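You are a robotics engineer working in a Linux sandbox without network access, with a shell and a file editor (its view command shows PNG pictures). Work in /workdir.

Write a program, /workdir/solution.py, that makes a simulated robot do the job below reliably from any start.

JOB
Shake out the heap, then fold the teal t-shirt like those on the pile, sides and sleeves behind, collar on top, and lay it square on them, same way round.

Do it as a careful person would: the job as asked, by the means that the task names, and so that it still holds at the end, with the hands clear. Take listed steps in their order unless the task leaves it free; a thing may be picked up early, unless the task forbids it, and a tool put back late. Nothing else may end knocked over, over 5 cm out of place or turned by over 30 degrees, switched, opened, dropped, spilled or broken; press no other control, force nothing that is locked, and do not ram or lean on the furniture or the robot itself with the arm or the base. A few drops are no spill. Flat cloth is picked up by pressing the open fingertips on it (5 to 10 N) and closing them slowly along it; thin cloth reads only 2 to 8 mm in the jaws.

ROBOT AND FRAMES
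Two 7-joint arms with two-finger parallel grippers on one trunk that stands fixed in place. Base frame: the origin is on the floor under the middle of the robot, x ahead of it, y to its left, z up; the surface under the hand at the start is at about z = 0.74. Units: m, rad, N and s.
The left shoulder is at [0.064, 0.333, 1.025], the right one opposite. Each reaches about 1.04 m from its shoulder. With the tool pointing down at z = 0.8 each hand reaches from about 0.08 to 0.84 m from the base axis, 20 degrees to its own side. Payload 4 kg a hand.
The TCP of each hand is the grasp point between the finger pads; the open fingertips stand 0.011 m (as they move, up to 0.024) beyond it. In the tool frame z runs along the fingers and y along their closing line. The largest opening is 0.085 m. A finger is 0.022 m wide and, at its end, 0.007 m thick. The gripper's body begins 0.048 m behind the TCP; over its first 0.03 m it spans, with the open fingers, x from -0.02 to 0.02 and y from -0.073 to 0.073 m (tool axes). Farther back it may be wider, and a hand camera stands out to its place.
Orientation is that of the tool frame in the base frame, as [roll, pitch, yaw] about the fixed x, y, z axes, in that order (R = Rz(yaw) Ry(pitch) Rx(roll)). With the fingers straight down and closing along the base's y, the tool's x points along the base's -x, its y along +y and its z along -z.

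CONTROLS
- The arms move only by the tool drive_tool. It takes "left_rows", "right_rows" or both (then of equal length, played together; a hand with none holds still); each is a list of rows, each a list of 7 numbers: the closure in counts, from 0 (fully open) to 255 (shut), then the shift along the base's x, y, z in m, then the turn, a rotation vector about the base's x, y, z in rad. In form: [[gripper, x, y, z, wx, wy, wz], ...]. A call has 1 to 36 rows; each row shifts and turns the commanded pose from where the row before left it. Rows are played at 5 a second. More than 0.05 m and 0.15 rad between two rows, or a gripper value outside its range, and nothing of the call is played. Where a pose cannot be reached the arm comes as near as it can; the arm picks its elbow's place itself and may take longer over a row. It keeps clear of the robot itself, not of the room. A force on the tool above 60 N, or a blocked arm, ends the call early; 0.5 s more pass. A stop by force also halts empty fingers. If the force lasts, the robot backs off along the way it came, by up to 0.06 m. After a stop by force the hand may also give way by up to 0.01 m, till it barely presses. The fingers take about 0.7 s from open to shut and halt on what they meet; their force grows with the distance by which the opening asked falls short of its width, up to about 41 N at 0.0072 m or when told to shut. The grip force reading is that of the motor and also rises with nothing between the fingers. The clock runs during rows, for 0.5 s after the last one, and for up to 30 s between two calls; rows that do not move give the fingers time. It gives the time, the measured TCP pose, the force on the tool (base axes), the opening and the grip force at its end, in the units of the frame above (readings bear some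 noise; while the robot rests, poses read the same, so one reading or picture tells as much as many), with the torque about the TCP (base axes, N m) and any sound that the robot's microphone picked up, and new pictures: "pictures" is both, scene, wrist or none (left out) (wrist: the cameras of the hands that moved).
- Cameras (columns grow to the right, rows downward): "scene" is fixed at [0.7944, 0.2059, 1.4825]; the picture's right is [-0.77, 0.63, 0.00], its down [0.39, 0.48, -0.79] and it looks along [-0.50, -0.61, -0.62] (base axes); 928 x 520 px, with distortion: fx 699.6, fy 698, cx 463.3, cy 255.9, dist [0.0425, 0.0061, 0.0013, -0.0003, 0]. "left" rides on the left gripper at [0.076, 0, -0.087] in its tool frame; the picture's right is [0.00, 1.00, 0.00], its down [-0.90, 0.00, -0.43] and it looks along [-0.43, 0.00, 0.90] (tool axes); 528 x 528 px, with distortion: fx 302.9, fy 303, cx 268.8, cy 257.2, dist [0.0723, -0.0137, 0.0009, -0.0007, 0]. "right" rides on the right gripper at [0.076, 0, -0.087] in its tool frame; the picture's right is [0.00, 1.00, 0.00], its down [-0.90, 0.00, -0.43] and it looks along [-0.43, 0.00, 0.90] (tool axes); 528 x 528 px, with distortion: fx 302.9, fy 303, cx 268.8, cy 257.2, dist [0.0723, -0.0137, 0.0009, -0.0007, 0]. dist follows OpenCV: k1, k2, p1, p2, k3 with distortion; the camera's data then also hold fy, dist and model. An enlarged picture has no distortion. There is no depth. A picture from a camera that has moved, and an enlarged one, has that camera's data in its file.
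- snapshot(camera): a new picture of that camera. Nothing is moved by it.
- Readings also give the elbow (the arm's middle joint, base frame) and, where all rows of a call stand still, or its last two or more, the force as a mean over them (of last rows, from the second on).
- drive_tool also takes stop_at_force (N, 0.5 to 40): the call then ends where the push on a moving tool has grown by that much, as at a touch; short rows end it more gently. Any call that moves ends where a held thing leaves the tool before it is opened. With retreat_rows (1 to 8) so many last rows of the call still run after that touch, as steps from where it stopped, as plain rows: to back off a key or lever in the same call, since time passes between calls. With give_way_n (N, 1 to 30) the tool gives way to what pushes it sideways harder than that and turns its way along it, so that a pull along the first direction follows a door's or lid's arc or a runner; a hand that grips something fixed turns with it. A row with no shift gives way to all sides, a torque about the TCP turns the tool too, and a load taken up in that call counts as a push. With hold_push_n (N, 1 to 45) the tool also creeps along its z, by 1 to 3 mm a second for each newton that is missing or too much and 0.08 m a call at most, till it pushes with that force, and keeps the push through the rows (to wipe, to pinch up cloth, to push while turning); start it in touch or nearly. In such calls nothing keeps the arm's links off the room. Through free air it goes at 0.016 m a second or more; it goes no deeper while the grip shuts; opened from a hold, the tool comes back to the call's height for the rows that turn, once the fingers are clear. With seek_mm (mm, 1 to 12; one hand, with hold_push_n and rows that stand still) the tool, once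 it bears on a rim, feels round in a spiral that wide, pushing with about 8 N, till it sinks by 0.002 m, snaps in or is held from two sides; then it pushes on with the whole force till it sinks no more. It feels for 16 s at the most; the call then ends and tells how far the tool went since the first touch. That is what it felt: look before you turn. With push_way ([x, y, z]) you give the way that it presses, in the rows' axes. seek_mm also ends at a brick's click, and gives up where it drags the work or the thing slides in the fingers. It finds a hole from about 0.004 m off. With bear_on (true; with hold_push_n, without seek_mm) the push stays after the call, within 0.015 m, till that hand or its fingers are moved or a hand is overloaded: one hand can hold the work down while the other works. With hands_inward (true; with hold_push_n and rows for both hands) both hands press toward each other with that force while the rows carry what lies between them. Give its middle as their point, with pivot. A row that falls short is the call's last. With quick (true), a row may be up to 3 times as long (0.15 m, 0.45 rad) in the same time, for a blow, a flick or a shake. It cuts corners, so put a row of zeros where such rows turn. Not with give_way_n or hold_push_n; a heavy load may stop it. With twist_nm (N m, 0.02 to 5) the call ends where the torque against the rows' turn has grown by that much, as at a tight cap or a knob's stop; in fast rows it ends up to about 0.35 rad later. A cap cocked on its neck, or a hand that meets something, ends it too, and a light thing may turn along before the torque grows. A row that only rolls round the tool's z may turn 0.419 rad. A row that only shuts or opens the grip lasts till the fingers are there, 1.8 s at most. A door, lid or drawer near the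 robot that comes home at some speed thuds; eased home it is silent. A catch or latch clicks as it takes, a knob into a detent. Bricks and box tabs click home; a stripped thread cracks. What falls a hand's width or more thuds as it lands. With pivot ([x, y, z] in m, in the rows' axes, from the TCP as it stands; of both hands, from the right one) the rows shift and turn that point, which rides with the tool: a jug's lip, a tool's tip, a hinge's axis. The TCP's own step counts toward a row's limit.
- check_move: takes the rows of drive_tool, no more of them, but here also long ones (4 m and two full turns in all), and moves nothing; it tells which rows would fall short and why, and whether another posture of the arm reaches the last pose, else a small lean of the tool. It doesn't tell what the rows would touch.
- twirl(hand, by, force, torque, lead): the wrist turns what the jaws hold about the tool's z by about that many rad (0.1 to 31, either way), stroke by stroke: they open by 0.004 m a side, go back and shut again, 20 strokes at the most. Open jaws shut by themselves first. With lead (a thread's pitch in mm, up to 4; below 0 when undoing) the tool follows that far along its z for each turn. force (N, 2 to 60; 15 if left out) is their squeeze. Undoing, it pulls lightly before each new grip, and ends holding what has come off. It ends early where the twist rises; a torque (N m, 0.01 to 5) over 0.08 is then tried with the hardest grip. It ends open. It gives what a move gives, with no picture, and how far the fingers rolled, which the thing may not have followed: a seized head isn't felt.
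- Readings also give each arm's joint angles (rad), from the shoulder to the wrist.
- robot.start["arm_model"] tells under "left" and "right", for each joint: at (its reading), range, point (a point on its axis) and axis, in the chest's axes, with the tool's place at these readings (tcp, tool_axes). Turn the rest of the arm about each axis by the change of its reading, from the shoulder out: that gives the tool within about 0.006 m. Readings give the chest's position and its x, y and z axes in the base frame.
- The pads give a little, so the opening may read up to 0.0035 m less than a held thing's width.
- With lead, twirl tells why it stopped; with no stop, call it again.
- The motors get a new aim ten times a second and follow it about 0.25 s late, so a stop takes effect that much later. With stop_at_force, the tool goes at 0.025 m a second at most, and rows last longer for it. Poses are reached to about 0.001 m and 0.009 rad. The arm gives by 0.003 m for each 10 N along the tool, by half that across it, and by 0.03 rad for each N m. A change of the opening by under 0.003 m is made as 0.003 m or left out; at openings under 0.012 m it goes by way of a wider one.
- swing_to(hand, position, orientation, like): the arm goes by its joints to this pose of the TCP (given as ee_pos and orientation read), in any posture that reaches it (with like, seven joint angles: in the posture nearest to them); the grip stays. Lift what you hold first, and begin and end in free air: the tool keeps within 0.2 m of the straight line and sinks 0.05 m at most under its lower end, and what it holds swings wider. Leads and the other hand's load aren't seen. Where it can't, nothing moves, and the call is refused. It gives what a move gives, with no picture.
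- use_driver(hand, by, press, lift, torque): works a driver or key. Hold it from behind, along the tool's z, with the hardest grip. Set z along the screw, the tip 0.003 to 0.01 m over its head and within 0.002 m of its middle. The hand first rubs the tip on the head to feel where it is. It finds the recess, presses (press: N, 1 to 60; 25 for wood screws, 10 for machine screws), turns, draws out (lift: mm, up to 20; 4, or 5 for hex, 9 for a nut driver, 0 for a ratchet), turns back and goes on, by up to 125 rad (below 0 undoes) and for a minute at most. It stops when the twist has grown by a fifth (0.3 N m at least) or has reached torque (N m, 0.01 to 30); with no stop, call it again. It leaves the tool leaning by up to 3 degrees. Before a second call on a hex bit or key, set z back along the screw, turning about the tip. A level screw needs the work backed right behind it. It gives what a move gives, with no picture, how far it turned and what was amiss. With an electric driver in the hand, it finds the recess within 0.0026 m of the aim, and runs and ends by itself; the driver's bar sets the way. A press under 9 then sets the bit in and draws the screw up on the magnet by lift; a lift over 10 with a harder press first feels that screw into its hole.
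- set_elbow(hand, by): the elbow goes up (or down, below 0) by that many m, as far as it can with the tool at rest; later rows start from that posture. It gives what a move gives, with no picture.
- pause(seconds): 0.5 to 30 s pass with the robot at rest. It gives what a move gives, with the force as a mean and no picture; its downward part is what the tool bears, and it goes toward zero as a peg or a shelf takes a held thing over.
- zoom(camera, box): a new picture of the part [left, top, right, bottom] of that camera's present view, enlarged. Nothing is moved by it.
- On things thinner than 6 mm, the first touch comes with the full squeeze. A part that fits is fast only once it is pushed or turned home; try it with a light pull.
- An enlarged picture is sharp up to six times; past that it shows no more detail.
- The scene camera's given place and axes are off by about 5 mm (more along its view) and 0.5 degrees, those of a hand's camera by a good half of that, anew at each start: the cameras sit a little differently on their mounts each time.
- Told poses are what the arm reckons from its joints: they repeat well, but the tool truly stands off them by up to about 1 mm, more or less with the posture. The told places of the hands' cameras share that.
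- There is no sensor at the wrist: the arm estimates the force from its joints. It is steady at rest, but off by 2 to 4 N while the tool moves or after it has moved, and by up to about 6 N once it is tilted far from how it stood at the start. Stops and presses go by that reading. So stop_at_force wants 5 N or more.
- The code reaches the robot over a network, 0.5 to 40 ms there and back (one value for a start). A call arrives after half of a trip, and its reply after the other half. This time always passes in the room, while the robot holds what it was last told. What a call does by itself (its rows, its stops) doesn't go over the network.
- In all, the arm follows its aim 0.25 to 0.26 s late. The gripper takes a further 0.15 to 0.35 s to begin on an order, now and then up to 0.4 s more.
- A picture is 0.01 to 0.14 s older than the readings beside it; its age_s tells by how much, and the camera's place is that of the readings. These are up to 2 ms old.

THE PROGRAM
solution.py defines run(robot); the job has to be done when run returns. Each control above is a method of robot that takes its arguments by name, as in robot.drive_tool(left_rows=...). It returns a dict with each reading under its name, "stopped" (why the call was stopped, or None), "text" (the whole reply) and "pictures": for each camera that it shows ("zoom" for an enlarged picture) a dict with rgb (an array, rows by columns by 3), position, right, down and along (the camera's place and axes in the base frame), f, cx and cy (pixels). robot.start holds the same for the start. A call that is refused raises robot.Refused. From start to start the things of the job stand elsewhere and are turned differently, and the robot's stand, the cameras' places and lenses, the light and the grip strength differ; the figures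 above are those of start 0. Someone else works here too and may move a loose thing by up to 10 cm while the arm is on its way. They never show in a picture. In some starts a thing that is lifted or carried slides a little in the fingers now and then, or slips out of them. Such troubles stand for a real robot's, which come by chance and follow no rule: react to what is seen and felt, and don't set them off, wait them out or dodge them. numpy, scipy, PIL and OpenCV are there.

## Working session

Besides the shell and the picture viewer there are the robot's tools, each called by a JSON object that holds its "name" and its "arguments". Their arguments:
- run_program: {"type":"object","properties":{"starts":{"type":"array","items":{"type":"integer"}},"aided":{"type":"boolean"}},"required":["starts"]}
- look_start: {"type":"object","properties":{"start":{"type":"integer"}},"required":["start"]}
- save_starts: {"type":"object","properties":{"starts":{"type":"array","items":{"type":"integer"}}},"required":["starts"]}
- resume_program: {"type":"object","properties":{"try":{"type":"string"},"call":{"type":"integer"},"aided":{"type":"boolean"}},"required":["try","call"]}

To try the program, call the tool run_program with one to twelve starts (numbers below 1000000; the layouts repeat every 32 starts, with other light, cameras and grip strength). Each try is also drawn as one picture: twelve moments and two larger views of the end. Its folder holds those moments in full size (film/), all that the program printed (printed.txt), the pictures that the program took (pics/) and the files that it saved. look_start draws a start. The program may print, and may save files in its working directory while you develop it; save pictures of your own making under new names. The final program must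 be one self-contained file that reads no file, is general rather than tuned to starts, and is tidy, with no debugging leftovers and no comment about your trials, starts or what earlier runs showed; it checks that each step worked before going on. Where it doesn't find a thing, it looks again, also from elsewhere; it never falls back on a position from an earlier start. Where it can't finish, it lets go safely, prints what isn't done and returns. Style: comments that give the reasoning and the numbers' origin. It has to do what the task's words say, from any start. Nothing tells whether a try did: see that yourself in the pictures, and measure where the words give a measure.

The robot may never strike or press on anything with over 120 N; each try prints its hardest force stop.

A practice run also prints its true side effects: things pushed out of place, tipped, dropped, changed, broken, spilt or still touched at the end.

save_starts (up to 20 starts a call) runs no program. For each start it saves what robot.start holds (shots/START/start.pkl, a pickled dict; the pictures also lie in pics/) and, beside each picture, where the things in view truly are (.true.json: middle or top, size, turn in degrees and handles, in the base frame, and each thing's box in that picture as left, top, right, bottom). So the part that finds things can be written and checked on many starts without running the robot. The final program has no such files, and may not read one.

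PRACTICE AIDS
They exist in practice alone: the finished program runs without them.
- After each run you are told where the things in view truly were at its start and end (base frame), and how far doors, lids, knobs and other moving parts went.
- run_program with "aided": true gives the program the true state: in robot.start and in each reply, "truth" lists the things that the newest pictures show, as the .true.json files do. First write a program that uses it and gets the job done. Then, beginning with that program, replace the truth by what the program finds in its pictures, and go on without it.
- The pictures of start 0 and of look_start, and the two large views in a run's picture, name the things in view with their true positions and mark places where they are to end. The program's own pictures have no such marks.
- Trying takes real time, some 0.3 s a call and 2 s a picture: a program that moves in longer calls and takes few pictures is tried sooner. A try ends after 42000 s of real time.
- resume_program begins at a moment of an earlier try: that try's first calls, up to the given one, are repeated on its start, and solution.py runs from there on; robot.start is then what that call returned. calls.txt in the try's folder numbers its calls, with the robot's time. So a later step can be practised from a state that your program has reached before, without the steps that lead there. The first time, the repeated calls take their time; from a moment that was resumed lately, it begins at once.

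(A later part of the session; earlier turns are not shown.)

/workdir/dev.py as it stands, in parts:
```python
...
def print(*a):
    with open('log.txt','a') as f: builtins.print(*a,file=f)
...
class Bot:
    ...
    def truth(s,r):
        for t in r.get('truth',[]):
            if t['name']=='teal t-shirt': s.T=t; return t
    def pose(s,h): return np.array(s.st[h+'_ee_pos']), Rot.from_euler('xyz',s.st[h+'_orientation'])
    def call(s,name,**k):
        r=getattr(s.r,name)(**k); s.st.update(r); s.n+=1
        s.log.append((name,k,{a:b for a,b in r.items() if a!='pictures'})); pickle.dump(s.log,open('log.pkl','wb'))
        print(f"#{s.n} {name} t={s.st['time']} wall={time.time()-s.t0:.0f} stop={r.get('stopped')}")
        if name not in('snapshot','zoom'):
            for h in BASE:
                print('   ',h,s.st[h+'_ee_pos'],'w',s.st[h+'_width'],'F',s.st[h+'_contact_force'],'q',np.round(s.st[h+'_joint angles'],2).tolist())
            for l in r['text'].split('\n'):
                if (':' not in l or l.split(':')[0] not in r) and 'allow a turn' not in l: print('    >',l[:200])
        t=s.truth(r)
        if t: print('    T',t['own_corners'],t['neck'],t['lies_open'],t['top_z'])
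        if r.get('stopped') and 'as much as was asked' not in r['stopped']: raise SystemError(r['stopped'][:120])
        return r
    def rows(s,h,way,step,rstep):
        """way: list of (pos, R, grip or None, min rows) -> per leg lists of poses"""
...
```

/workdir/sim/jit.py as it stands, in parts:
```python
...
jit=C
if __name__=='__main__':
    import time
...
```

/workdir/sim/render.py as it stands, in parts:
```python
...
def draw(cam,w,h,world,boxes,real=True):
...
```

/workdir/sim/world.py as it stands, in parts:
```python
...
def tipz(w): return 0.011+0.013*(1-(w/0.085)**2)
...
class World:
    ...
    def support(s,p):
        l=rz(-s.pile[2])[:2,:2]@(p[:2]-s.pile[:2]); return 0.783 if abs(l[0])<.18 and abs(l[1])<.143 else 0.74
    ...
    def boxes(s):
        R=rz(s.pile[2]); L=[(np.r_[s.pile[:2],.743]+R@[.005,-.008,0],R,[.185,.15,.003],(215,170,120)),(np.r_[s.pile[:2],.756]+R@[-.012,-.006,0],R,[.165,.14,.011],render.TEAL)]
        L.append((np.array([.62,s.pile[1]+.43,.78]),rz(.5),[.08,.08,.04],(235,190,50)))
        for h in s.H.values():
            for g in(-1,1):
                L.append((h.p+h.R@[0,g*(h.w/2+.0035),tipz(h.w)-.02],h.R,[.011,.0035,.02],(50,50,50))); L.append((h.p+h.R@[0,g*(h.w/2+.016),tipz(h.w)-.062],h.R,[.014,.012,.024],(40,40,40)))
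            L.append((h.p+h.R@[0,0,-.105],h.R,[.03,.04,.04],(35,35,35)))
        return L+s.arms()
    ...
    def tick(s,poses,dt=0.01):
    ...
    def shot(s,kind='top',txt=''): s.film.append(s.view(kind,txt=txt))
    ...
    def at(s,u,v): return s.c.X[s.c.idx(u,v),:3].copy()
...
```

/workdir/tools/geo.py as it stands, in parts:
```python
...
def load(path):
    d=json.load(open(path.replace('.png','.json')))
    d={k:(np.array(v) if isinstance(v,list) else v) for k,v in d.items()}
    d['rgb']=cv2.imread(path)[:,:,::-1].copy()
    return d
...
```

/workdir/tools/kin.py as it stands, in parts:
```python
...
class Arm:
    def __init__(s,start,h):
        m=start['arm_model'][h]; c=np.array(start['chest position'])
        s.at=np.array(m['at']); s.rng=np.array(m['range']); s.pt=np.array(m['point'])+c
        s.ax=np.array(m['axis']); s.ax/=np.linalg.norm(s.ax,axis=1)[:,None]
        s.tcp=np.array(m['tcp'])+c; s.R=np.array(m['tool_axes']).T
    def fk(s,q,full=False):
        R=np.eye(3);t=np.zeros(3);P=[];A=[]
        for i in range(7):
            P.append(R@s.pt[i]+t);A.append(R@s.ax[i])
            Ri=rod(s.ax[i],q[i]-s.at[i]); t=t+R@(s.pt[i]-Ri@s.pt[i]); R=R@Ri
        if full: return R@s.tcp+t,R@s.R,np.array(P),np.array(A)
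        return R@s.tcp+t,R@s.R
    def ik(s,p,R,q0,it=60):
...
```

View /workdir/v/a.png

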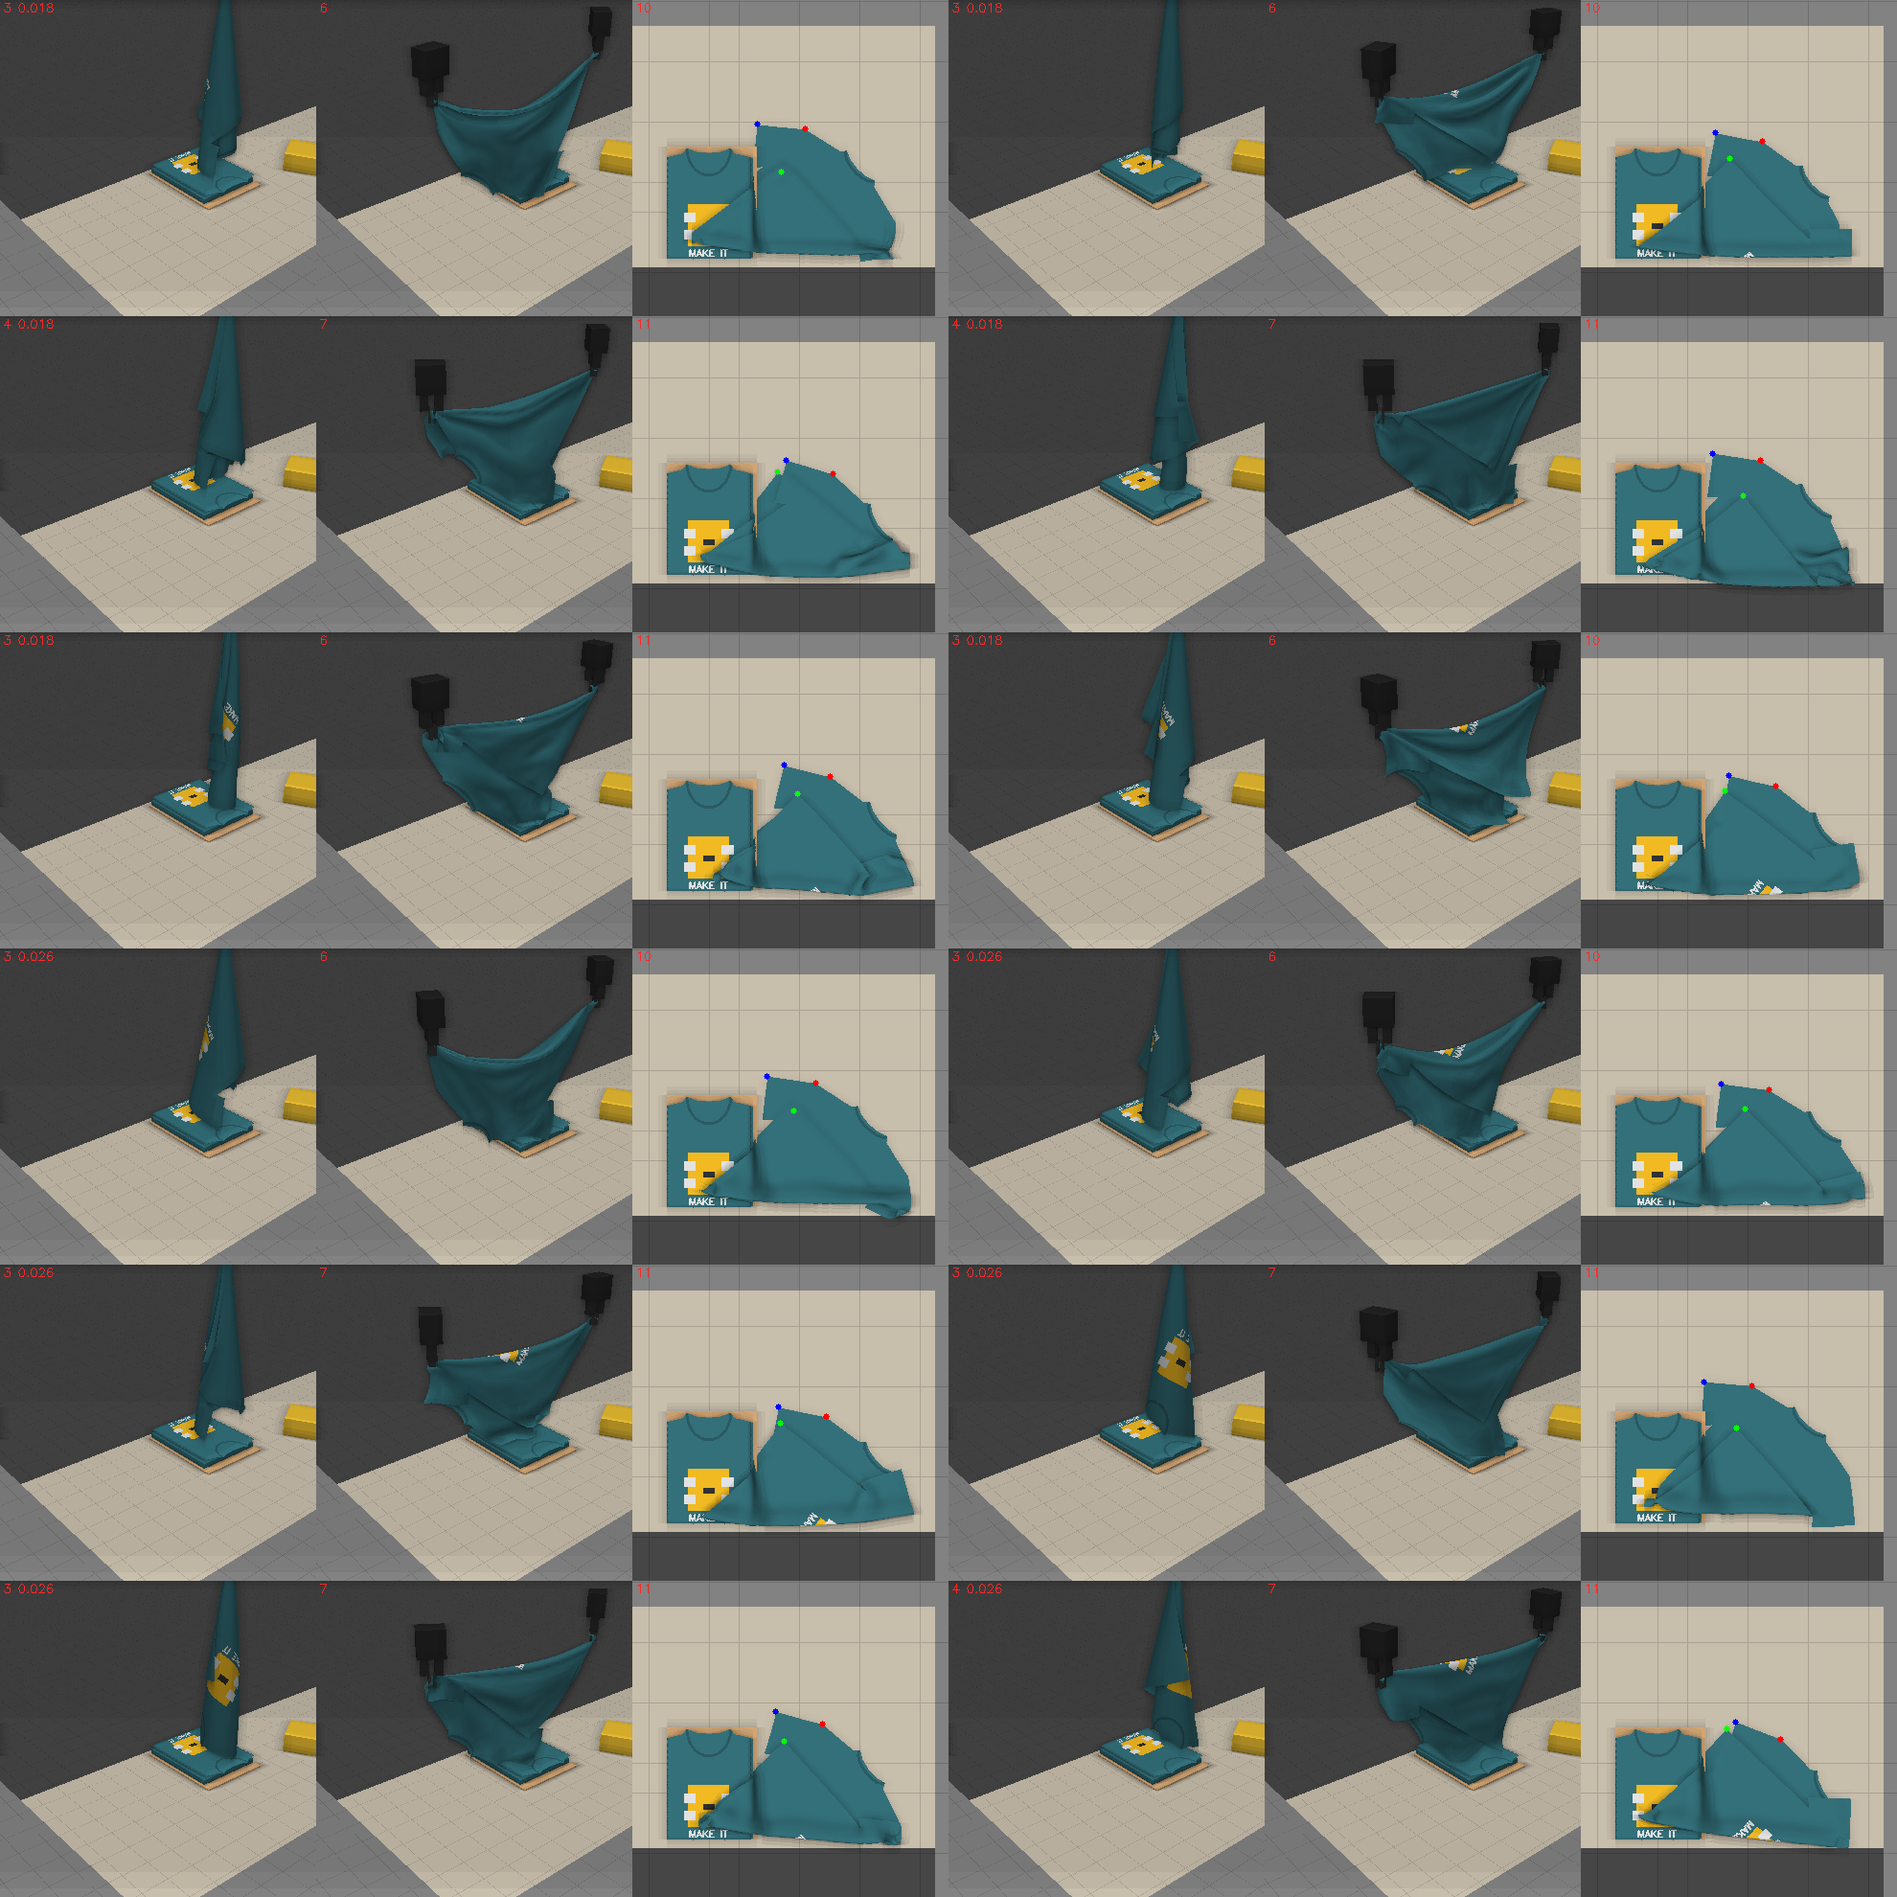

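```bash
cd /workdir/sim && cat > fake.py <<'EOF'
from world import *
from kin import Arm
class Refused(Exception): pass
WALL=[-.63,-.68,-.545,-.55,-.555,-.555,-.565,-.52,-.62,-.48,-.48,-.555,-.60,-.485,-.64,-.575,-.535,-.515,-.575,-.495,-.50,-.585,-.64,-.51,-.48,-.49,-.515,-.49,-.48,-.475,-.47,-.475]
NEAR=[.22,.19,.245,.19,.20,.22,.21,.24,.20,.20,.29,.19,.24,.235,.21,.20,.24,.22,.19,.22,.27,.19,.20,.2,.25,.2,.25,.2,.22,.265,.2,.2]
def seg(a,b,r):
    n=max(2,int(np.linalg.norm(b-a)/.025)); return np.c_[np.linspace(a,b,n),np.full(n,r)]
def spheres(A,q,w):
    p,R,P,_=A.fk(q,True); t=lambda *v:p+R@v
    L={'upper':seg(P[1],P[3],.05),'fore':seg(P[3],P[5],.045),'wrist':seg(P[5],t(0,0,-.1),.043),
       'cam':np.array([[*t(.082,0,-.1),.03],[*t(.058,.03,-.155),.02],[*t(.058,-.03,-.155),.02]]),
       'hand':np.array([[*t(0,g*(.031+w*.26),-.063),.02] for g in(-1,1)]),'tip':np.array([[*t(0,g*(w/2+.003),tipz(w)-.008-k),.008] for g in(-1,1) for k in(0,.025)])}
    L['base']=seg(P[1]*[1,1,0]+[0,0,.76],P[1],.05); return L
class Fake:
    Refused=Refused
    def __init__(s,n,cloth=True,out='.',seed=0,slip=0,state=None,**k):
        st=pickle.load(open(f'/workdir/shots/{n%32}/start.pkl','rb')); s.rng=np.random.default_rng(seed+n); s.out=out; s.cloth=cloth; s.slip=slip
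        T=[t for c in('left','right','scene') for t in json.load(open(f'/workdir/shots/{n%32}/pics/000_{c}.true.json'))['things']]
        f=[t for t in T if t['name'].startswith('folded') and t['centre'][2]>.77]; pile=(*f[0]['centre'][:2],np.radians(f[0]['yaw']+90)) if f else(NEAR[n%32]+.23,WALL[n%32]+.76,.05)
        s.w=w=World(WALL[n%32],NEAR[n%32],pile,**k); s.A={h:Arm(st,h) for h in w.H}; s.q={h:np.array(state[h+'_joint angles']) if state else s.A[h].at.copy() for h in w.H}; s.n=0; s.warn=[]; s.k=0
        s.cam={}; s.cmd={}; s.F={h:0. for h in w.H}; s.lag={}; s.gq={h:[] for h in w.H}
        for h,H in w.H.items():
            H.p,H.R=s.A[h].fk(s.q[h]); s.cmd[h]=(H.p.copy(),H.R.copy()); s.lag[h]=[s.cmd[h]]*2; c=st['pictures'][h]; p0,R0=s.A[h].fk(s.A[h].at)
            s.cam[h]=(dict(c,rgb=None),R0.T@(c['position']-p0),{a:R0.T@c[a] for a in('right','down','along')},s.rng.normal(0,.0017,3),Rot.from_rotvec(s.rng.normal(0,.003,3)).as_matrix())
        s.scene=dict(st['pictures']['scene'],rgb=None); w.arms=s.arm_boxes; s.heap=[t for t in T if t['name']=='teal t-shirt'][0]['centre']
        s.st0=st
    def begin(s,X=None):
        if X is not None: c=s.w.c; c.X[:,:3]=X; c.Ve[:]=0; c.m=-1
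        s.start=dict(s.reply(['left','right','scene']),arm_model=s.st0['arm_model']); return s
    def arm_boxes(s):
        L=[]
        for h,A in s.A.items():
            p,R,P,_=A.fk(s.q[h],True)
            for a,b in((P[1]*[1,1,0]+[0,0,.74],P[1]),(P[1],P[3]),(P[3],P[5]),(P[5],p-.145*R[:,2])):
                z=(b-a)/np.linalg.norm(b-a); x=np.cross(z,[.1,.9,.2]); x/=np.linalg.norm(x); L.append(((a+b)/2,np.stack([x,np.cross(z,x),z],1),[.035,.035,np.linalg.norm(b-a)/2],(235,235,235)))
        return L
    def picture(s,n):
        if n=='scene': c=dict(s.scene); c['rgb']=render.draw(c,928,520,s.w,s.w.boxes())
        else:
            c,p,ax,dp,dR=s.cam[n]; H=s.w.H[n]; c=dict(c,position=H.p+H.R@p,**{a:H.R@v for a,v in ax.items()})
            c['rgb']=render.draw(dict(c,position=H.p+H.R@(p+dp),**{a:H.R@dR@v for a,v in ax.items()}),528,528,s.w,s.w.boxes())
        return c
    def reply(s,pics=(),stop=None):
        r={'time':round(s.w.t,1),'text':'','stopped':stop,'chest position':[0,0,1.0247],'chest axes':np.eye(3).tolist(),'pictures':{n:s.picture(n) for n in pics}}
        for h,H in s.w.H.items():
            r.update({h+'_ee_pos':H.p.round(4).tolist(),h+'_orientation':Rot.from_matrix(H.R).as_euler('xyz').tolist(),h+'_joint angles':s.q[h].round(3).tolist(),
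                      h+'_width':(H.read if H.shut else round(H.w,4)),h+'_contact_force':[0,0,round(s.F[h],1)],h+'_elbow':s.A[h].fk(s.q[h],True)[2][3].tolist()})
        if getattr(s,'aided',0): r['truth']=[dict(name='teal t-shirt',own_corners=[s.w.at(*p).round(3).tolist() for p in((-.23,0),(.23,0),(.347,.47),(-.347,.47))],neck=s.w.at(0,.606).round(3).tolist(),lies_open=0,top_z=0,centre=s.w.c.X[:,:3].mean(0).tolist())]
        return r
    def note(s,t):
        t=f'call {s.n}: {t}'
        if not any(x.split('=')[0]==t.split('=')[0] for x in s.warn): s.warn.append(t); open(s.out+'/warn.txt','a').write(t+'\n')
    def check(s):
        w=s.w; S={h:spheres(s.A[h],s.q[h],w.H[h].w) for h in s.A}
        for h,L in S.items():
            if s.q[h][1]<0.03 and s.n>3: s.note(f'{h} q2 ={s.q[h][1]:.2f}')
            for k,b in L.items():
                if k=='base': continue
                sup=np.array([w.support(x) for x in b])
                for nm,d,lim in(('wall',b[:,1]-w.wall,.012),('back',w.back-b[:,0],.012),('table',b[:,2]-sup+(k=='tip'),.003),('pole',np.hypot(b[:,0]-.05,b[:,1])-.025,.02)):
                    if (d-b[:,3]).min()<lim: s.note(f'{h} {k} {nm} ={(d-b[:,3]).min():.3f}')
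        for k,a in S['left'].items():
            for j,b in S['right'].items():
                d=(np.linalg.norm(a[:,None,:3]-b[:,:3],axis=2)-a[:,3:]-b[:,3]).min()
                if d<.025: s.note(f'left {k} right {j} ={d:.3f}')
    def solve(s,h,p,R):
        q,e=s.A[h].ik(p,R,s.q[h]); dq=abs(q-s.q[h]).max(); s.q[h]=q
        if dq>.45: s.note(f'{h} joint step ={dq:.2f}')
        if e>.002: s.note(f'{h} unreachable ={e:.3f} at {p.round(2)}'); return s.A[h].fk(q)
        return p,R
    def run(s,T,to,limit=60,push=None):
        w=s.w; N=max(1,round(T/.01)); A=dict(s.cmd); rv={h:Rot.from_matrix(t[1]@A[h][1].T).as_rotvec() for h,t in to.items()}
        for k in range(1,N+1):
            P={}
            for h,H in w.H.items():
                if h in to: s.cmd[h]=(A[h][0]+(to[h][0]-A[h][0])*k/N,Rot.from_rotvec(rv[h]*k/N).as_matrix()@A[h][1] if abs(rv[h]).max()>1e-9 else A[h][1])
                x=s.cmd[h]
                for j in(0,1): y=s.lag[h][j]; x=s.lag[h][j]=(y[0]+(x[0]-y[0])*.12,y[1]+(x[1]-y[1])*.12)
                u,_,v=np.linalg.svd(x[1]); p,R=x[0].copy(),u@v; tips=[p+R@[0,g*H.w/2,tipz(H.w)] for g in(-1,1)]
                pen=max(w.support(t)+.002-t[2]+.011*abs(R[2,0]) for t in tips); s.F[h]=max(pen,0)*3300; p[2]+=max(pen,0); P[h]=(p,R)
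                if push and h in push[0] and (H.aim>=H.w or s.F[h]>push[1]):
                    d=np.array([0,0,np.clip((s.F[h]-push[1])*.002,-.016,.03)*.01]); A[h]=(A[h][0]+d,A[h][1]); s.cmd[h]=(s.cmd[h][0]+d,s.cmd[h][1]); s.lag[h]=[(a+d,b) for a,b in s.lag[h]]; s.crept[h]=s.crept[h]+d
                    if h in to: to[h]=(to[h][0]+d,to[h][1])
                while s.gq[h] and s.gq[h][0][0]<=w.t: H.aim=s.gq[h].pop(0)[1]
            if s.cloth: w.tick(P)
            else:
                w.t+=.01
                for h,H in w.H.items(): H.p,H.R=P[h]; H.w+=np.clip(H.aim-H.w,-.001,.001); H.shut=H.w<.001; H.read=.0048
            if max(s.F.values())>limit:
                for h,H in w.H.items(): s.cmd[h]=(H.p-[0,0,min(s.F[h],4)/3300],H.R); s.lag[h]=[s.cmd[h]]*2
                return True
    def done(s,pics,stop=None):
        if s.cloth and getattr(s,'filming',0): s.w.shot('side' if max(H.p[2]*(len(H.held)>0) for H in s.w.H.values())>1.0 else 'top',f'#{s.n}')
        return s.reply(pics,stop)
    def drive_tool(s,left_rows=None,right_rows=None,pictures='none',quick=False,stop_at_force=None,hold_push_n=None,push_way=None):
        s.n+=1; rows={h:np.array(r,float) for h,r in(('left',left_rows),('right',right_rows)) if r is not None}; m=3 if quick else 1; n=len(next(iter(rows.values()))); stop=None; w=s.w
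        for r in rows.values():
            if len(r)!=n or not 1<=n<=36 or np.linalg.norm(r[:,1:4],axis=1).max()>.05*m or np.linalg.norm(r[:,4:],axis=1).max()>.42*m or r[:,0].min()<0 or r[:,0].max()>255 or not np.isfinite(r).all(): raise ValueError('bad rows')
        push=hold_push_n and(list(rows),hold_push_n); aim={h:s.cmd[h] for h in rows}; s.crept={h:np.zeros(3) for h in rows}; t0=w.t; had={h:len(H.held) for h,H in w.H.items()}
        for i in range(n):
            to={}; T=.2
            for h,r in rows.items():
                aim[h]=(aim[h][0]+r[i,1:4],Rot.from_rotvec(r[i,4:]).as_matrix()@aim[h][1]); to[h]=s.solve(h,aim[h][0]+s.crept[h],aim[h][1]); g=.085*(1-r[i,0]/255); H=w.H[h]
                last=s.gq[h][-1][1] if s.gq[h] else H.aim
                if abs(g-last)>1e-4:
                    s.gq[h].append((w.t+.25,g))
                    if not any(x[i,1:].any() for x in rows.values()): T=max(T,.45+abs(g-H.w)/.1)
                if stop_at_force: T=max(T,np.linalg.norm(r[i,1:4])/.025)
            s.check()
            if s.run(T,to,stop_at_force or 60,push):
                stop='the force on the tool changed by as much as was asked' if stop_at_force else 'the force on the tool passed its limit at 60 N'
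                if not stop_at_force: s.note('60 N stop')
                break
            for h,H in w.H.items():
                if len(H.held) and H.p[2]>.85 and s.rng.random()<s.slip: H.held=H.held[:0]; H.read=0.; stop=f'stopped in row {i} ({h} hand): the held thing left the tool'; s.note('slip')
            if stop: break
        s.run(.5,{},push=push)
        for h in rows: s.q[h]=s.A[h].ik(*s.cmd[h],s.q[h])[0]
        if w.t-t0>7 and any(had.values()): s.note(f'long call ={w.t-t0:.1f}')
        return s.done({'none':[],'scene':['scene'],'wrist':list(rows),'both':list(rows)+['scene']}[pictures],stop)
    def swing_to(s,hand,position,orientation,like=None):
        s.n+=1; q0=s.q[hand]; q,e=s.A[hand].ik(np.array(position),Rot.from_euler('xyz',orientation).as_matrix(),q0 if like is None else like,200)
        if e>.003: s.note('swing refused'); raise Refused('no posture')
        for k in range(1,13): s.q[hand]=q0+(q-q0)*k/12; s.check(); s.run(.2,{hand:s.A[hand].fk(s.q[hand])})
        s.run(.5,{}); return s.done([])
    def pause(s,seconds): s.n+=1; s.run(seconds,{}); return s.reply()
    def snapshot(s,camera): s.n+=1; return s.reply([camera])
if __name__=='__main__':
    for run,n in(('008_start11',11),('008_start24',24),('007_start20',20)):
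        f=Fake(n,False,'/tmp'); L=pickle.load(open(f'/workdir/runs/{run}/log.pkl','rb'))
        for i,(name,k,r) in enumerate(L):
            k=dict(k); k.pop('pictures',0); getattr(f,name)(**k)
            print(i+1,*[f"{np.round(r[h+'_joint angles'],2)[[0,1,2,4]]} {f.q[h][[0,1,2,4]].round(2)} |" for h in f.q],r['time'])
            for h in f.q: f.q[h]=np.array(r[h+'_joint angles']); f.cmd[h]=f.A[h].fk(f.q[h]); f.lag[h]=[f.cmd[h]]*2
        print(*f.warn,sep='\n')
EOF
python fake.py | cut -c1-170
```

```text
1 [ 1.49  0.55  1.2  -0.51] [ 1.2   0.4   0.59 -0.22] | [-0.18 -0.11 -0.12 -0.01] [-0.92 -0.14 -0.74 -0.1 ] | 3.4
2 [ 0.32 -0.02  0.06 -0.01] [ 0.12 -0.02 -0.13 -0.02] | [-0.18 -0.11 -0.12 -0.01] [-0.18 -0.11 -0.12 -0.01] | 7.7
3 [ 0.32 -0.02  0.06 -0.01] [ 0.32 -0.02  0.06 -0.01] | [ 0.02  0.31 -0.06  0.04] [ 0.06  0.31 -0.01  0.02] | 10.0
4 [ 0.32 -0.03  0.06 -0.01] [ 0.32 -0.02  0.06 -0.01] | [ 0.01  0.91 -0.04  0.04] [ 0.01  0.91 -0.05  0.04] | 12.0
5 [ 0.32 -0.02  0.06 -0.01] [ 0.32 -0.03  0.06 -0.01] | [ 0.17  0.18 -0.12  0.07] [ 0.16  0.17 -0.14  0.06] | 19.6
6 [0.86 0.42 0.38 0.05] [ 0.55  0.41 -0.    0.  ] | [ 0.17  0.18 -0.12  0.07] [ 0.17  0.18 -0.12  0.07] | 22.5
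7 [1.03 0.41 0.22 0.05] [1.06 0.41 0.25 0.04] | [ 0.17  0.18 -0.12  0.07] [ 0.17  0.18 -0.12  0.07] | 24.6
8 [0.97 0.57 0.26 0.04] [0.97 0.57 0.26 0.04] | [ 0.17  0.18 -0.12  0.07] [ 0.17  0.18 -0.12  0.07] | 26.9
9 [0.98 0.57 0.26 0.03] [0.97 0.57 0.26 0.04] | [ 0.17  0.18 -0.12  0.07] [ 0.17  0.18 -0.12  0.07] | 28.9
10 [ 0.1   0.18 -0.23  0.11] [ 0.13  0.17 -0.19  0.09] | [0.64 0.02 0.22 0.02] [0.53 0.03 0.1  0.01] | 35.2
11 [ 0.1   0.18 -0.23  0.11] [ 0.1   0.18 -0.23  0.11] | [ 0.64  0.95  0.1  -0.03] [ 0.66  0.94  0.14 -0.02] | 37.2
12 [ 0.1   0.18 -0.23  0.11] [ 0.1   0.18 -0.23  0.11] | [ 0.86  0.93 -0.    0.01] [0.88 0.94 0.01 0.  ] | 38.7
13 [ 0.1   0.18 -0.23  0.11] [ 0.1   0.18 -0.23  0.11] | [ 0.79  0.9   0.04 -0.  ] [ 0.78  0.9   0.04 -0.  ] | 41.0
14 [ 0.1   0.18 -0.23  0.11] [ 0.1   0.18 -0.23  0.11] | [0.79 0.9  0.04 0.  ] [ 0.79  0.9   0.04 -0.  ] | 45.1
15 [0.6  0.03 0.18 0.01] [ 0.52  0.03  0.09 -0.  ] | [ 0.13  0.17 -0.19  0.1 ] [ 0.18  0.17 -0.11  0.05] | 51.5
16 [ 0.64  0.8   0.1  -0.01] [0.64 0.81 0.11 0.  ] | [ 0.13  0.17 -0.19  0.1 ] [ 0.13  0.17 -0.19  0.1 ] | 53.4
17 [ 0.86  0.81 -0.02  0.  ] [ 0.86  0.81 -0.01  0.  ] | [ 0.13  0.17 -0.19  0.1 ] [ 0.13  0.17 -0.19  0.1 ] | 54.8
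18 [0.8  0.82 0.03 0.  ] [0.79 0.82 0.02 0.01] | [ 0.13  0.17 -0.19  0.1 ] [ 0.13  0.17 -0.19  0.1 ] | 57.2
19 [0.79 0.82 0.03 0.01] [0.8  0.82 0.03 0.  ] | [ 0.13  0.17 -0.19  0.1 ] [ 0.13  0.17 -0.19  0.1 ] | 60.7
20 [ 1.39 -0.25  0.8  -2.5 ] [ 0.87 -0.16  0.57 -2.85] | [-0.14 -0.1  -0.   -0.02] [-0.14 -0.1  -0.01 -0.01] | 66.4
21 [ 1.4  -0.25  0.82 -2.5 ] [ 1.39 -0.25  0.81 -2.5 ] | [-0.13 -0.1  -0.   -0.01] [-0.14 -0.1  -0.01 -0.01] | 69.6
22 [ 2.47 -0.5   2.03 -2.18] [ 2.54 -0.45  2.18 -2.33] | [-0.1   0.33 -0.03  0.03] [-0.1   0.34 -0.02  0.02] | 72.9
23 [ 2.59 -0.48  2.29 -2.21] [ 3.05 -0.43  2.93 -2.74] | [-0.25  0.41  0.   -0.01] [-0.36  0.43 -0.11  0.25] | 76.6
call 4: left q2 =-0.02
call 5: left q2 =-0.03
call 6: left q2 =-0.04
call 10: right q2 =0.01
call 10: left q2 =-0.01
call 15: left q2 =0.03
call 15: right q2 =-0.00
call 20: right q2 =0.02
call 20: left q2 =0.01
call 20: left joint step =1.09
call 21: left joint step =0.51
call 21: right joint step =0.52
call 21: left q2 =-0.37
call 21: right q2 =-0.22
call 22: left q2 =-0.19
call 22: right q2 =-0.03
call 22: left joint step =0.47
call 23: left q2 =-0.47
call 23: left joint step =0.72
call 23: left unreachable =0.008 at [0.28 0.29 0.79]
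1 [ 1.55  0.7   1.31 -0.66] [ 1.06  0.45  0.31 -0.14] | [ 0.75 -0.35  0.62  0.2 ] [-0.56 -0.24 -0.25 -0.06] | 4.1
2 [ 0.28 -0.02  0.02  0.  ] [ 0.12 -0.02 -0.13 -0.02] | [ 0.75 -0.35  0.62  0.2 ] [ 0.75 -0.35  0.62  0.2 ] | 8.4
3 [ 0.28 -0.02  0.02 -0.  ] [ 0.28 -0.02  0.02  0.  ] | [ 0.04  0.31 -0.04  0.03] [ 0.06  0.31 -0.01  0.02] | 10.9
4 [ 0.28 -0.02  0.02 -0.  ] [ 0.28 -0.02  0.02 -0.  ] | [ 0.02  0.78 -0.03  0.03] [ 0.02  0.79 -0.03  0.03] | 12.8
5 [ 0.28 -0.02  0.02  0.  ] [ 0.28 -0.02  0.02 -0.  ] | [ 0.18  0.18 -0.1   0.06] [ 0.17  0.17 -0.11  0.05] | 20.3
6 [0.91 0.31 0.44 0.07] [ 0.51  0.31 -0.06 -0.  ] | [ 0.18  0.18 -0.1   0.06] [ 0.18  0.18 -0.1   0.06] | 23.0
7 [1.08 0.3  0.27 0.06] [1.12 0.31 0.3  0.05] | [ 0.18  0.18 -0.1   0.06] [ 0.18  0.18 -0.1   0.06] | 25.1
8 [1.05 0.53 0.3  0.05] [1.03 0.52 0.28 0.05] | [ 0.18  0.18 -0.1   0.06] [ 0.18  0.18 -0.1   0.06] | 26.6
9 [1.05 0.53 0.3  0.05] [1.05 0.53 0.3  0.05] | [ 0.18  0.18 -0.1   0.06] [ 0.18  0.18 -0.1   0.06] | 29.5
10 [ 0.05  0.18 -0.35  0.19] [ 0.08  0.18 -0.28  0.15] | [0.78 0.03 0.36 0.04] [0.56 0.03 0.13 0.02] | 35.6
11 [ 0.05  0.18 -0.35  0.19] [ 0.05  0.18 -0.35  0.19] | [ 0.84 -0.04  0.28 -0.01] [ 0.85 -0.04  0.29 -0.01] | 36.6
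12 [ 0.05  0.18 -0.35  0.19] [ 0.05  0.18 -0.35  0.19] | [ 0.97 -0.03  0.1   0.01] [ 0.99 -0.03  0.12  0.  ] | 38.7
13 [ 0.05  0.18 -0.35  0.19] [ 0.05  0.18 -0.35  0.19] | [0.86 0.46 0.1  0.09] [0.88 0.47 0.12 0.1 ] | 41.2
14 [ 0.05  0.18 -0.35  0.19] [ 0.05  0.18 -0.35  0.19] | [0.87 0.46 0.1  0.08] [0.86 0.46 0.1  0.09] | 46.7
15 [ 0.11  0.08 -0.46  0.08] [ 0.1   0.07 -0.46  0.08] | [ 2.05  0.18  2.56 -0.48] [ 2.34  0.14  2.73 -0.32] | 51.8
16 [ 0.1   0.08 -0.47  0.1 ] [ 0.05  0.08 -0.53  0.1 ] | [ 2.07  0.17  2.56 -0.44] [ 1.99  0.18  2.53 -0.49] | 55.1
17 [ 0.19  0.47 -0.31  0.31] [ 0.18  0.48 -0.34  0.34] | [ 2.54 -0.39  2.45  0.57] [ 2.5  -0.4   2.38  0.61] | 58.2
18 [ 0.63  0.57 -0.35  0.44] [ 0.63  0.58 -0.35  0.42] | [ 2.68 -0.42  3.05  0.19] [ 2.59 -0.43  2.94  0.43] | 62.6
19 [ 0.39  0.45 -0.37  0.24] [ 0.39  0.46 -0.4   0.27] | [ 2.49 -0.24  2.42  0.23] [ 2.67 -0.22  2.71  0.12] | 67.5
20 [ 0.4   0.36 -0.41  0.18] [ 0.4   0.36 -0.42  0.18] | [ 2.36 -0.12  2.47  0.08] [ 2.34 -0.12  2.45  0.09] | 69.5
21 [ 0.4   0.36 -0.41  0.18] [ 0.4   0.36 -0.41  0.18] | [ 2.52 -0.43  2.54  0.31] [ 2.51 -0.43  2.54  0.31] | 71.7
22 [ 0.4   0.36 -0.41  0.18] [ 0.4   0.36 -0.41  0.18] | [ 2.59 -0.5   2.61  0.4 ] [ 2.62 -0.62  2.68  0.47] | 73.7
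call 1: right cam wall =0.003
call 2: right upper wall =0.000
call 2: right fore wall =0.005
call 4: left q2 =-0.02
call 5: left q2 =-0.02
call 6: left q2 =-0.04
call 10: right q2 =0.01
call 10: left q2 =-0.01
call 11: right q2 =-0.01
call 12: right q2 =-0.05
call 15: right joint step =0.63
call 16: left joint step =0.54
call 16: right joint step =0.51
call 16: left q2 =-0.06
call 17: right q2 =-0.04
call 18: right q2 =-0.36
call 18: right upper wall =0.012
call 18: right fore wall =0.012
call 18: right unreachable =0.003 at [ 0.28 -0.4   0.79]
call 19: right q2 =-0.42
call 20: right q2 =-0.20
call 21: right q2 =-0.10
call 22: right q2 =-0.49
call 22: right upper wall =0.005
call 22: right fore wall =0.010
1 [ 1.58  0.62  1.42 -0.61] [ 1.15  0.36  0.53 -0.18] | [-0.42  0.12 -0.22  0.03] [ 0.57  0.13  0.91 -0.1 ] | 3.5
2 [ 0.33 -0.02  0.08 -0.01] [ 0.12 -0.02 -0.13 -0.02] | [-0.41  0.12 -0.22  0.03] [-0.42  0.12 -0.22  0.03] | 8.1
3 [ 0.33 -0.02  0.08 -0.01] [ 0.33 -0.02  0.08 -0.01] | [ 0.03  0.31 -0.05  0.04] [ 0.06  0.31 -0.01  0.02] | 10.1
4 [ 0.33 -0.02  0.08 -0.01] [ 0.33 -0.02  0.08 -0.01] | [-0.    0.84 -0.03  0.02] [-0.01  0.84 -0.03  0.03] | 12.1
5 [ 0.33 -0.02  0.08 -0.01] [ 0.33 -0.02  0.08 -0.01] | [ 0.18  0.18 -0.12  0.07] [ 0.17  0.17 -0.13  0.06] | 16.6
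6 [ 0.33 -0.02  0.08 -0.01] [ 0.33 -0.02  0.08 -0.01] | [ 0.36  0.36 -0.17  0.16] [ 0.35  0.37 -0.18  0.16] | 22.1
7 [ 0.33 -0.02  0.08 -0.01] [ 0.33 -0.02  0.08 -0.01] | [ 0.18  0.25 -0.11  0.03] [ 0.18  0.24 -0.12  0.04] | 25.3
8 [ 0.33 -0.02  0.08 -0.01] [ 0.33 -0.02  0.08 -0.01] | [ 0.14  0.66 -0.07  0.05] [ 0.14  0.66 -0.07  0.05] | 27.6
9 [ 0.33 -0.02  0.08 -0.01] [ 0.33 -0.02  0.08 -0.01] | [ 0.15  0.81 -0.05  0.06] [ 0.14  0.81 -0.06  0.06] | 28.8
10 [ 0.33 -0.02  0.08 -0.01] [ 0.33 -0.02  0.08 -0.01] | [ 0.16  0.82 -0.04  0.07] [ 0.15  0.85 -0.05  0.06] | 30.1
11 [ 0.33 -0.02  0.08 -0.01] [ 0.33 -0.02  0.08 -0.01] | [ 0.16  0.8  -0.04  0.07] [ 0.16  0.82 -0.04  0.07] | 33.1
12 [ 0.33 -0.02  0.08 -0.01] [ 0.33 -0.02  0.08 -0.01] | [ 0.02  0.83 -0.04  0.02] [ 0.03  0.82 -0.03  0.02] | 34.3
13 [ 0.33 -0.02  0.08 -0.01] [ 0.33 -0.02  0.08 -0.01] | [-0.04  0.97 -0.01  0.01] [-0.03  0.98 -0.01  0.01] | 35.2
14 [ 0.33 -0.02  0.08 -0.01] [ 0.33 -0.02  0.08 -0.01] | [ 0.11  0.2  -0.1   0.03] [ 0.1   0.2  -0.11  0.03] | 39.0
15 [ 0.33 -0.02  0.08 -0.01] [ 0.33 -0.02  0.08 -0.01] | [ 0.04  0.84 -0.03  0.02] [ 0.03  0.84 -0.03  0.02] | 41.9
16 [ 0.33 -0.02  0.08 -0.01] [ 0.33 -0.02  0.08 -0.01] | [ 0.04  0.97 -0.02  0.02] [ 0.04  0.97 -0.02  0.02] | 43.1
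17 [ 0.33 -0.02  0.08 -0.01] [ 0.33 -0.02  0.08 -0.01] | [ 0.04  0.98 -0.01  0.03] [ 0.04  1.   -0.02  0.02] | 44.4
18 [ 0.33 -0.02  0.08 -0.01] [ 0.33 -0.02  0.08 -0.01] | [ 0.04  0.96 -0.02  0.02] [ 0.05  0.98 -0.01  0.03] | 47.4
19 [ 0.33 -0.02  0.08 -0.01] [ 0.33 -0.02  0.08 -0.01] | [-0.09  0.97  0.   -0.01] [-0.09  0.97  0.01 -0.  ] | 49.3
20 [ 0.33 -0.02  0.08 -0.01] [ 0.33 -0.02  0.08 -0.01] | [-0.13  1.08  0.04 -0.01] [-0.16  1.11  0.02 -0.02] | 50.3
21 [ 0.33 -0.02  0.08 -0.01] [ 0.33 -0.02  0.08 -0.01] | [-0.06  0.18 -0.09 -0.01] [-0.    0.18 -0.07  0.02] | 53.5
22 [ 0.33 -0.02  0.08 -0.01] [ 0.33 -0.02  0.08 -0.01] | [-0.13  0.72  0.   -0.01] [-0.13  0.72 -0.    0.  ] | 55.4
23 [ 0.33 -0.02  0.08 -0.01] [ 0.33 -0.02  0.08 -0.01] | [-0.12  0.86  0.01 -0.  ] [-0.12  0.85  0.   -0.  ] | 56.6
24 [ 0.33 -0.02  0.08 -0.01] [ 0.33 -0.02  0.08 -0.01] | [-0.12  0.91  0.   -0.  ] [-0.12  0.92  0.   -0.01] | 59.0
25 [ 0.33 -0.02  0.08 -0.01] [ 0.33 -0.02  0.08 -0.01] | [-0.12  0.89  0.   -0.  ] [-0.12  0.9   0.   -0.  ] | 62.1
26 [ 0.33 -0.02  0.08 -0.01] [ 0.33 -0.02  0.08 -0.01] | [-0.14  0.97  0.02 -0.02] [-0.15  0.98  0.02 -0.02] | 63.3
27 [ 0.33 -0.02  0.08 -0.01] [ 0.33 -0.02  0.08 -0.01] | [-0.1   1.17  0.07  0.  ] [-0.17  1.23  0.03 -0.03] | 64.4
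28 [ 0.33 -0.02  0.07 -0.01] [ 0.33 -0.02  0.08 -0.01] | [-0.13  1.22  0.03 -0.06] [-0.14  0.19 -0.   -0.  ] | 65.4
call 1: right cam wall =0.005
call 4: left q2 =-0.02
call 5: left q2 =-0.02
call 6: left q2 =-0.02
call 7: left q2 =-0.02
call 7: right q2 =-0.02
call 8: left q2 =-0.02
call 9: left q2 =-0.02
call 10: left q2 =-0.02
call 11: left q2 =-0.02
call 12: left q2 =-0.02
call 13: left q2 =-0.02
call 14: left q2 =-0.02
call 15: left q2 =-0.02
call 16: left q2 =-0.02
call 17: left q2 =-0.02
call 18: left q2 =-0.02
call 19: left q2 =-0.02
call 20: left q2 =-0.02
call 20: right cam wall =-0.001
call 20: right hand wall =0.007
call 21: left q2 =-0.02
call 21: right cam wall =-0.002
call 21: right hand wall =0.006
call 22: left q2 =-0.02
call 23: left q2 =-0.02
call 24: left q2 =-0.02
call 25: left q2 =-0.02
call 26: left q2 =-0.02
call 26: right cam wall =0.009
call 27: left q2 =-0.02
call 27: right cam wall =0.000
call 27: right hand wall =0.009
call 27: right fore wall =-0.001
call 27: right wrist wall =0.001
call 28: left q2 =-0.02
call 28: right fore wall =-0.001
call 28: right wrist wall =0.001
call 28: right cam wall =-0.016
call 28: right hand wall =-0.006
call 28: right tip wall =0.011
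```

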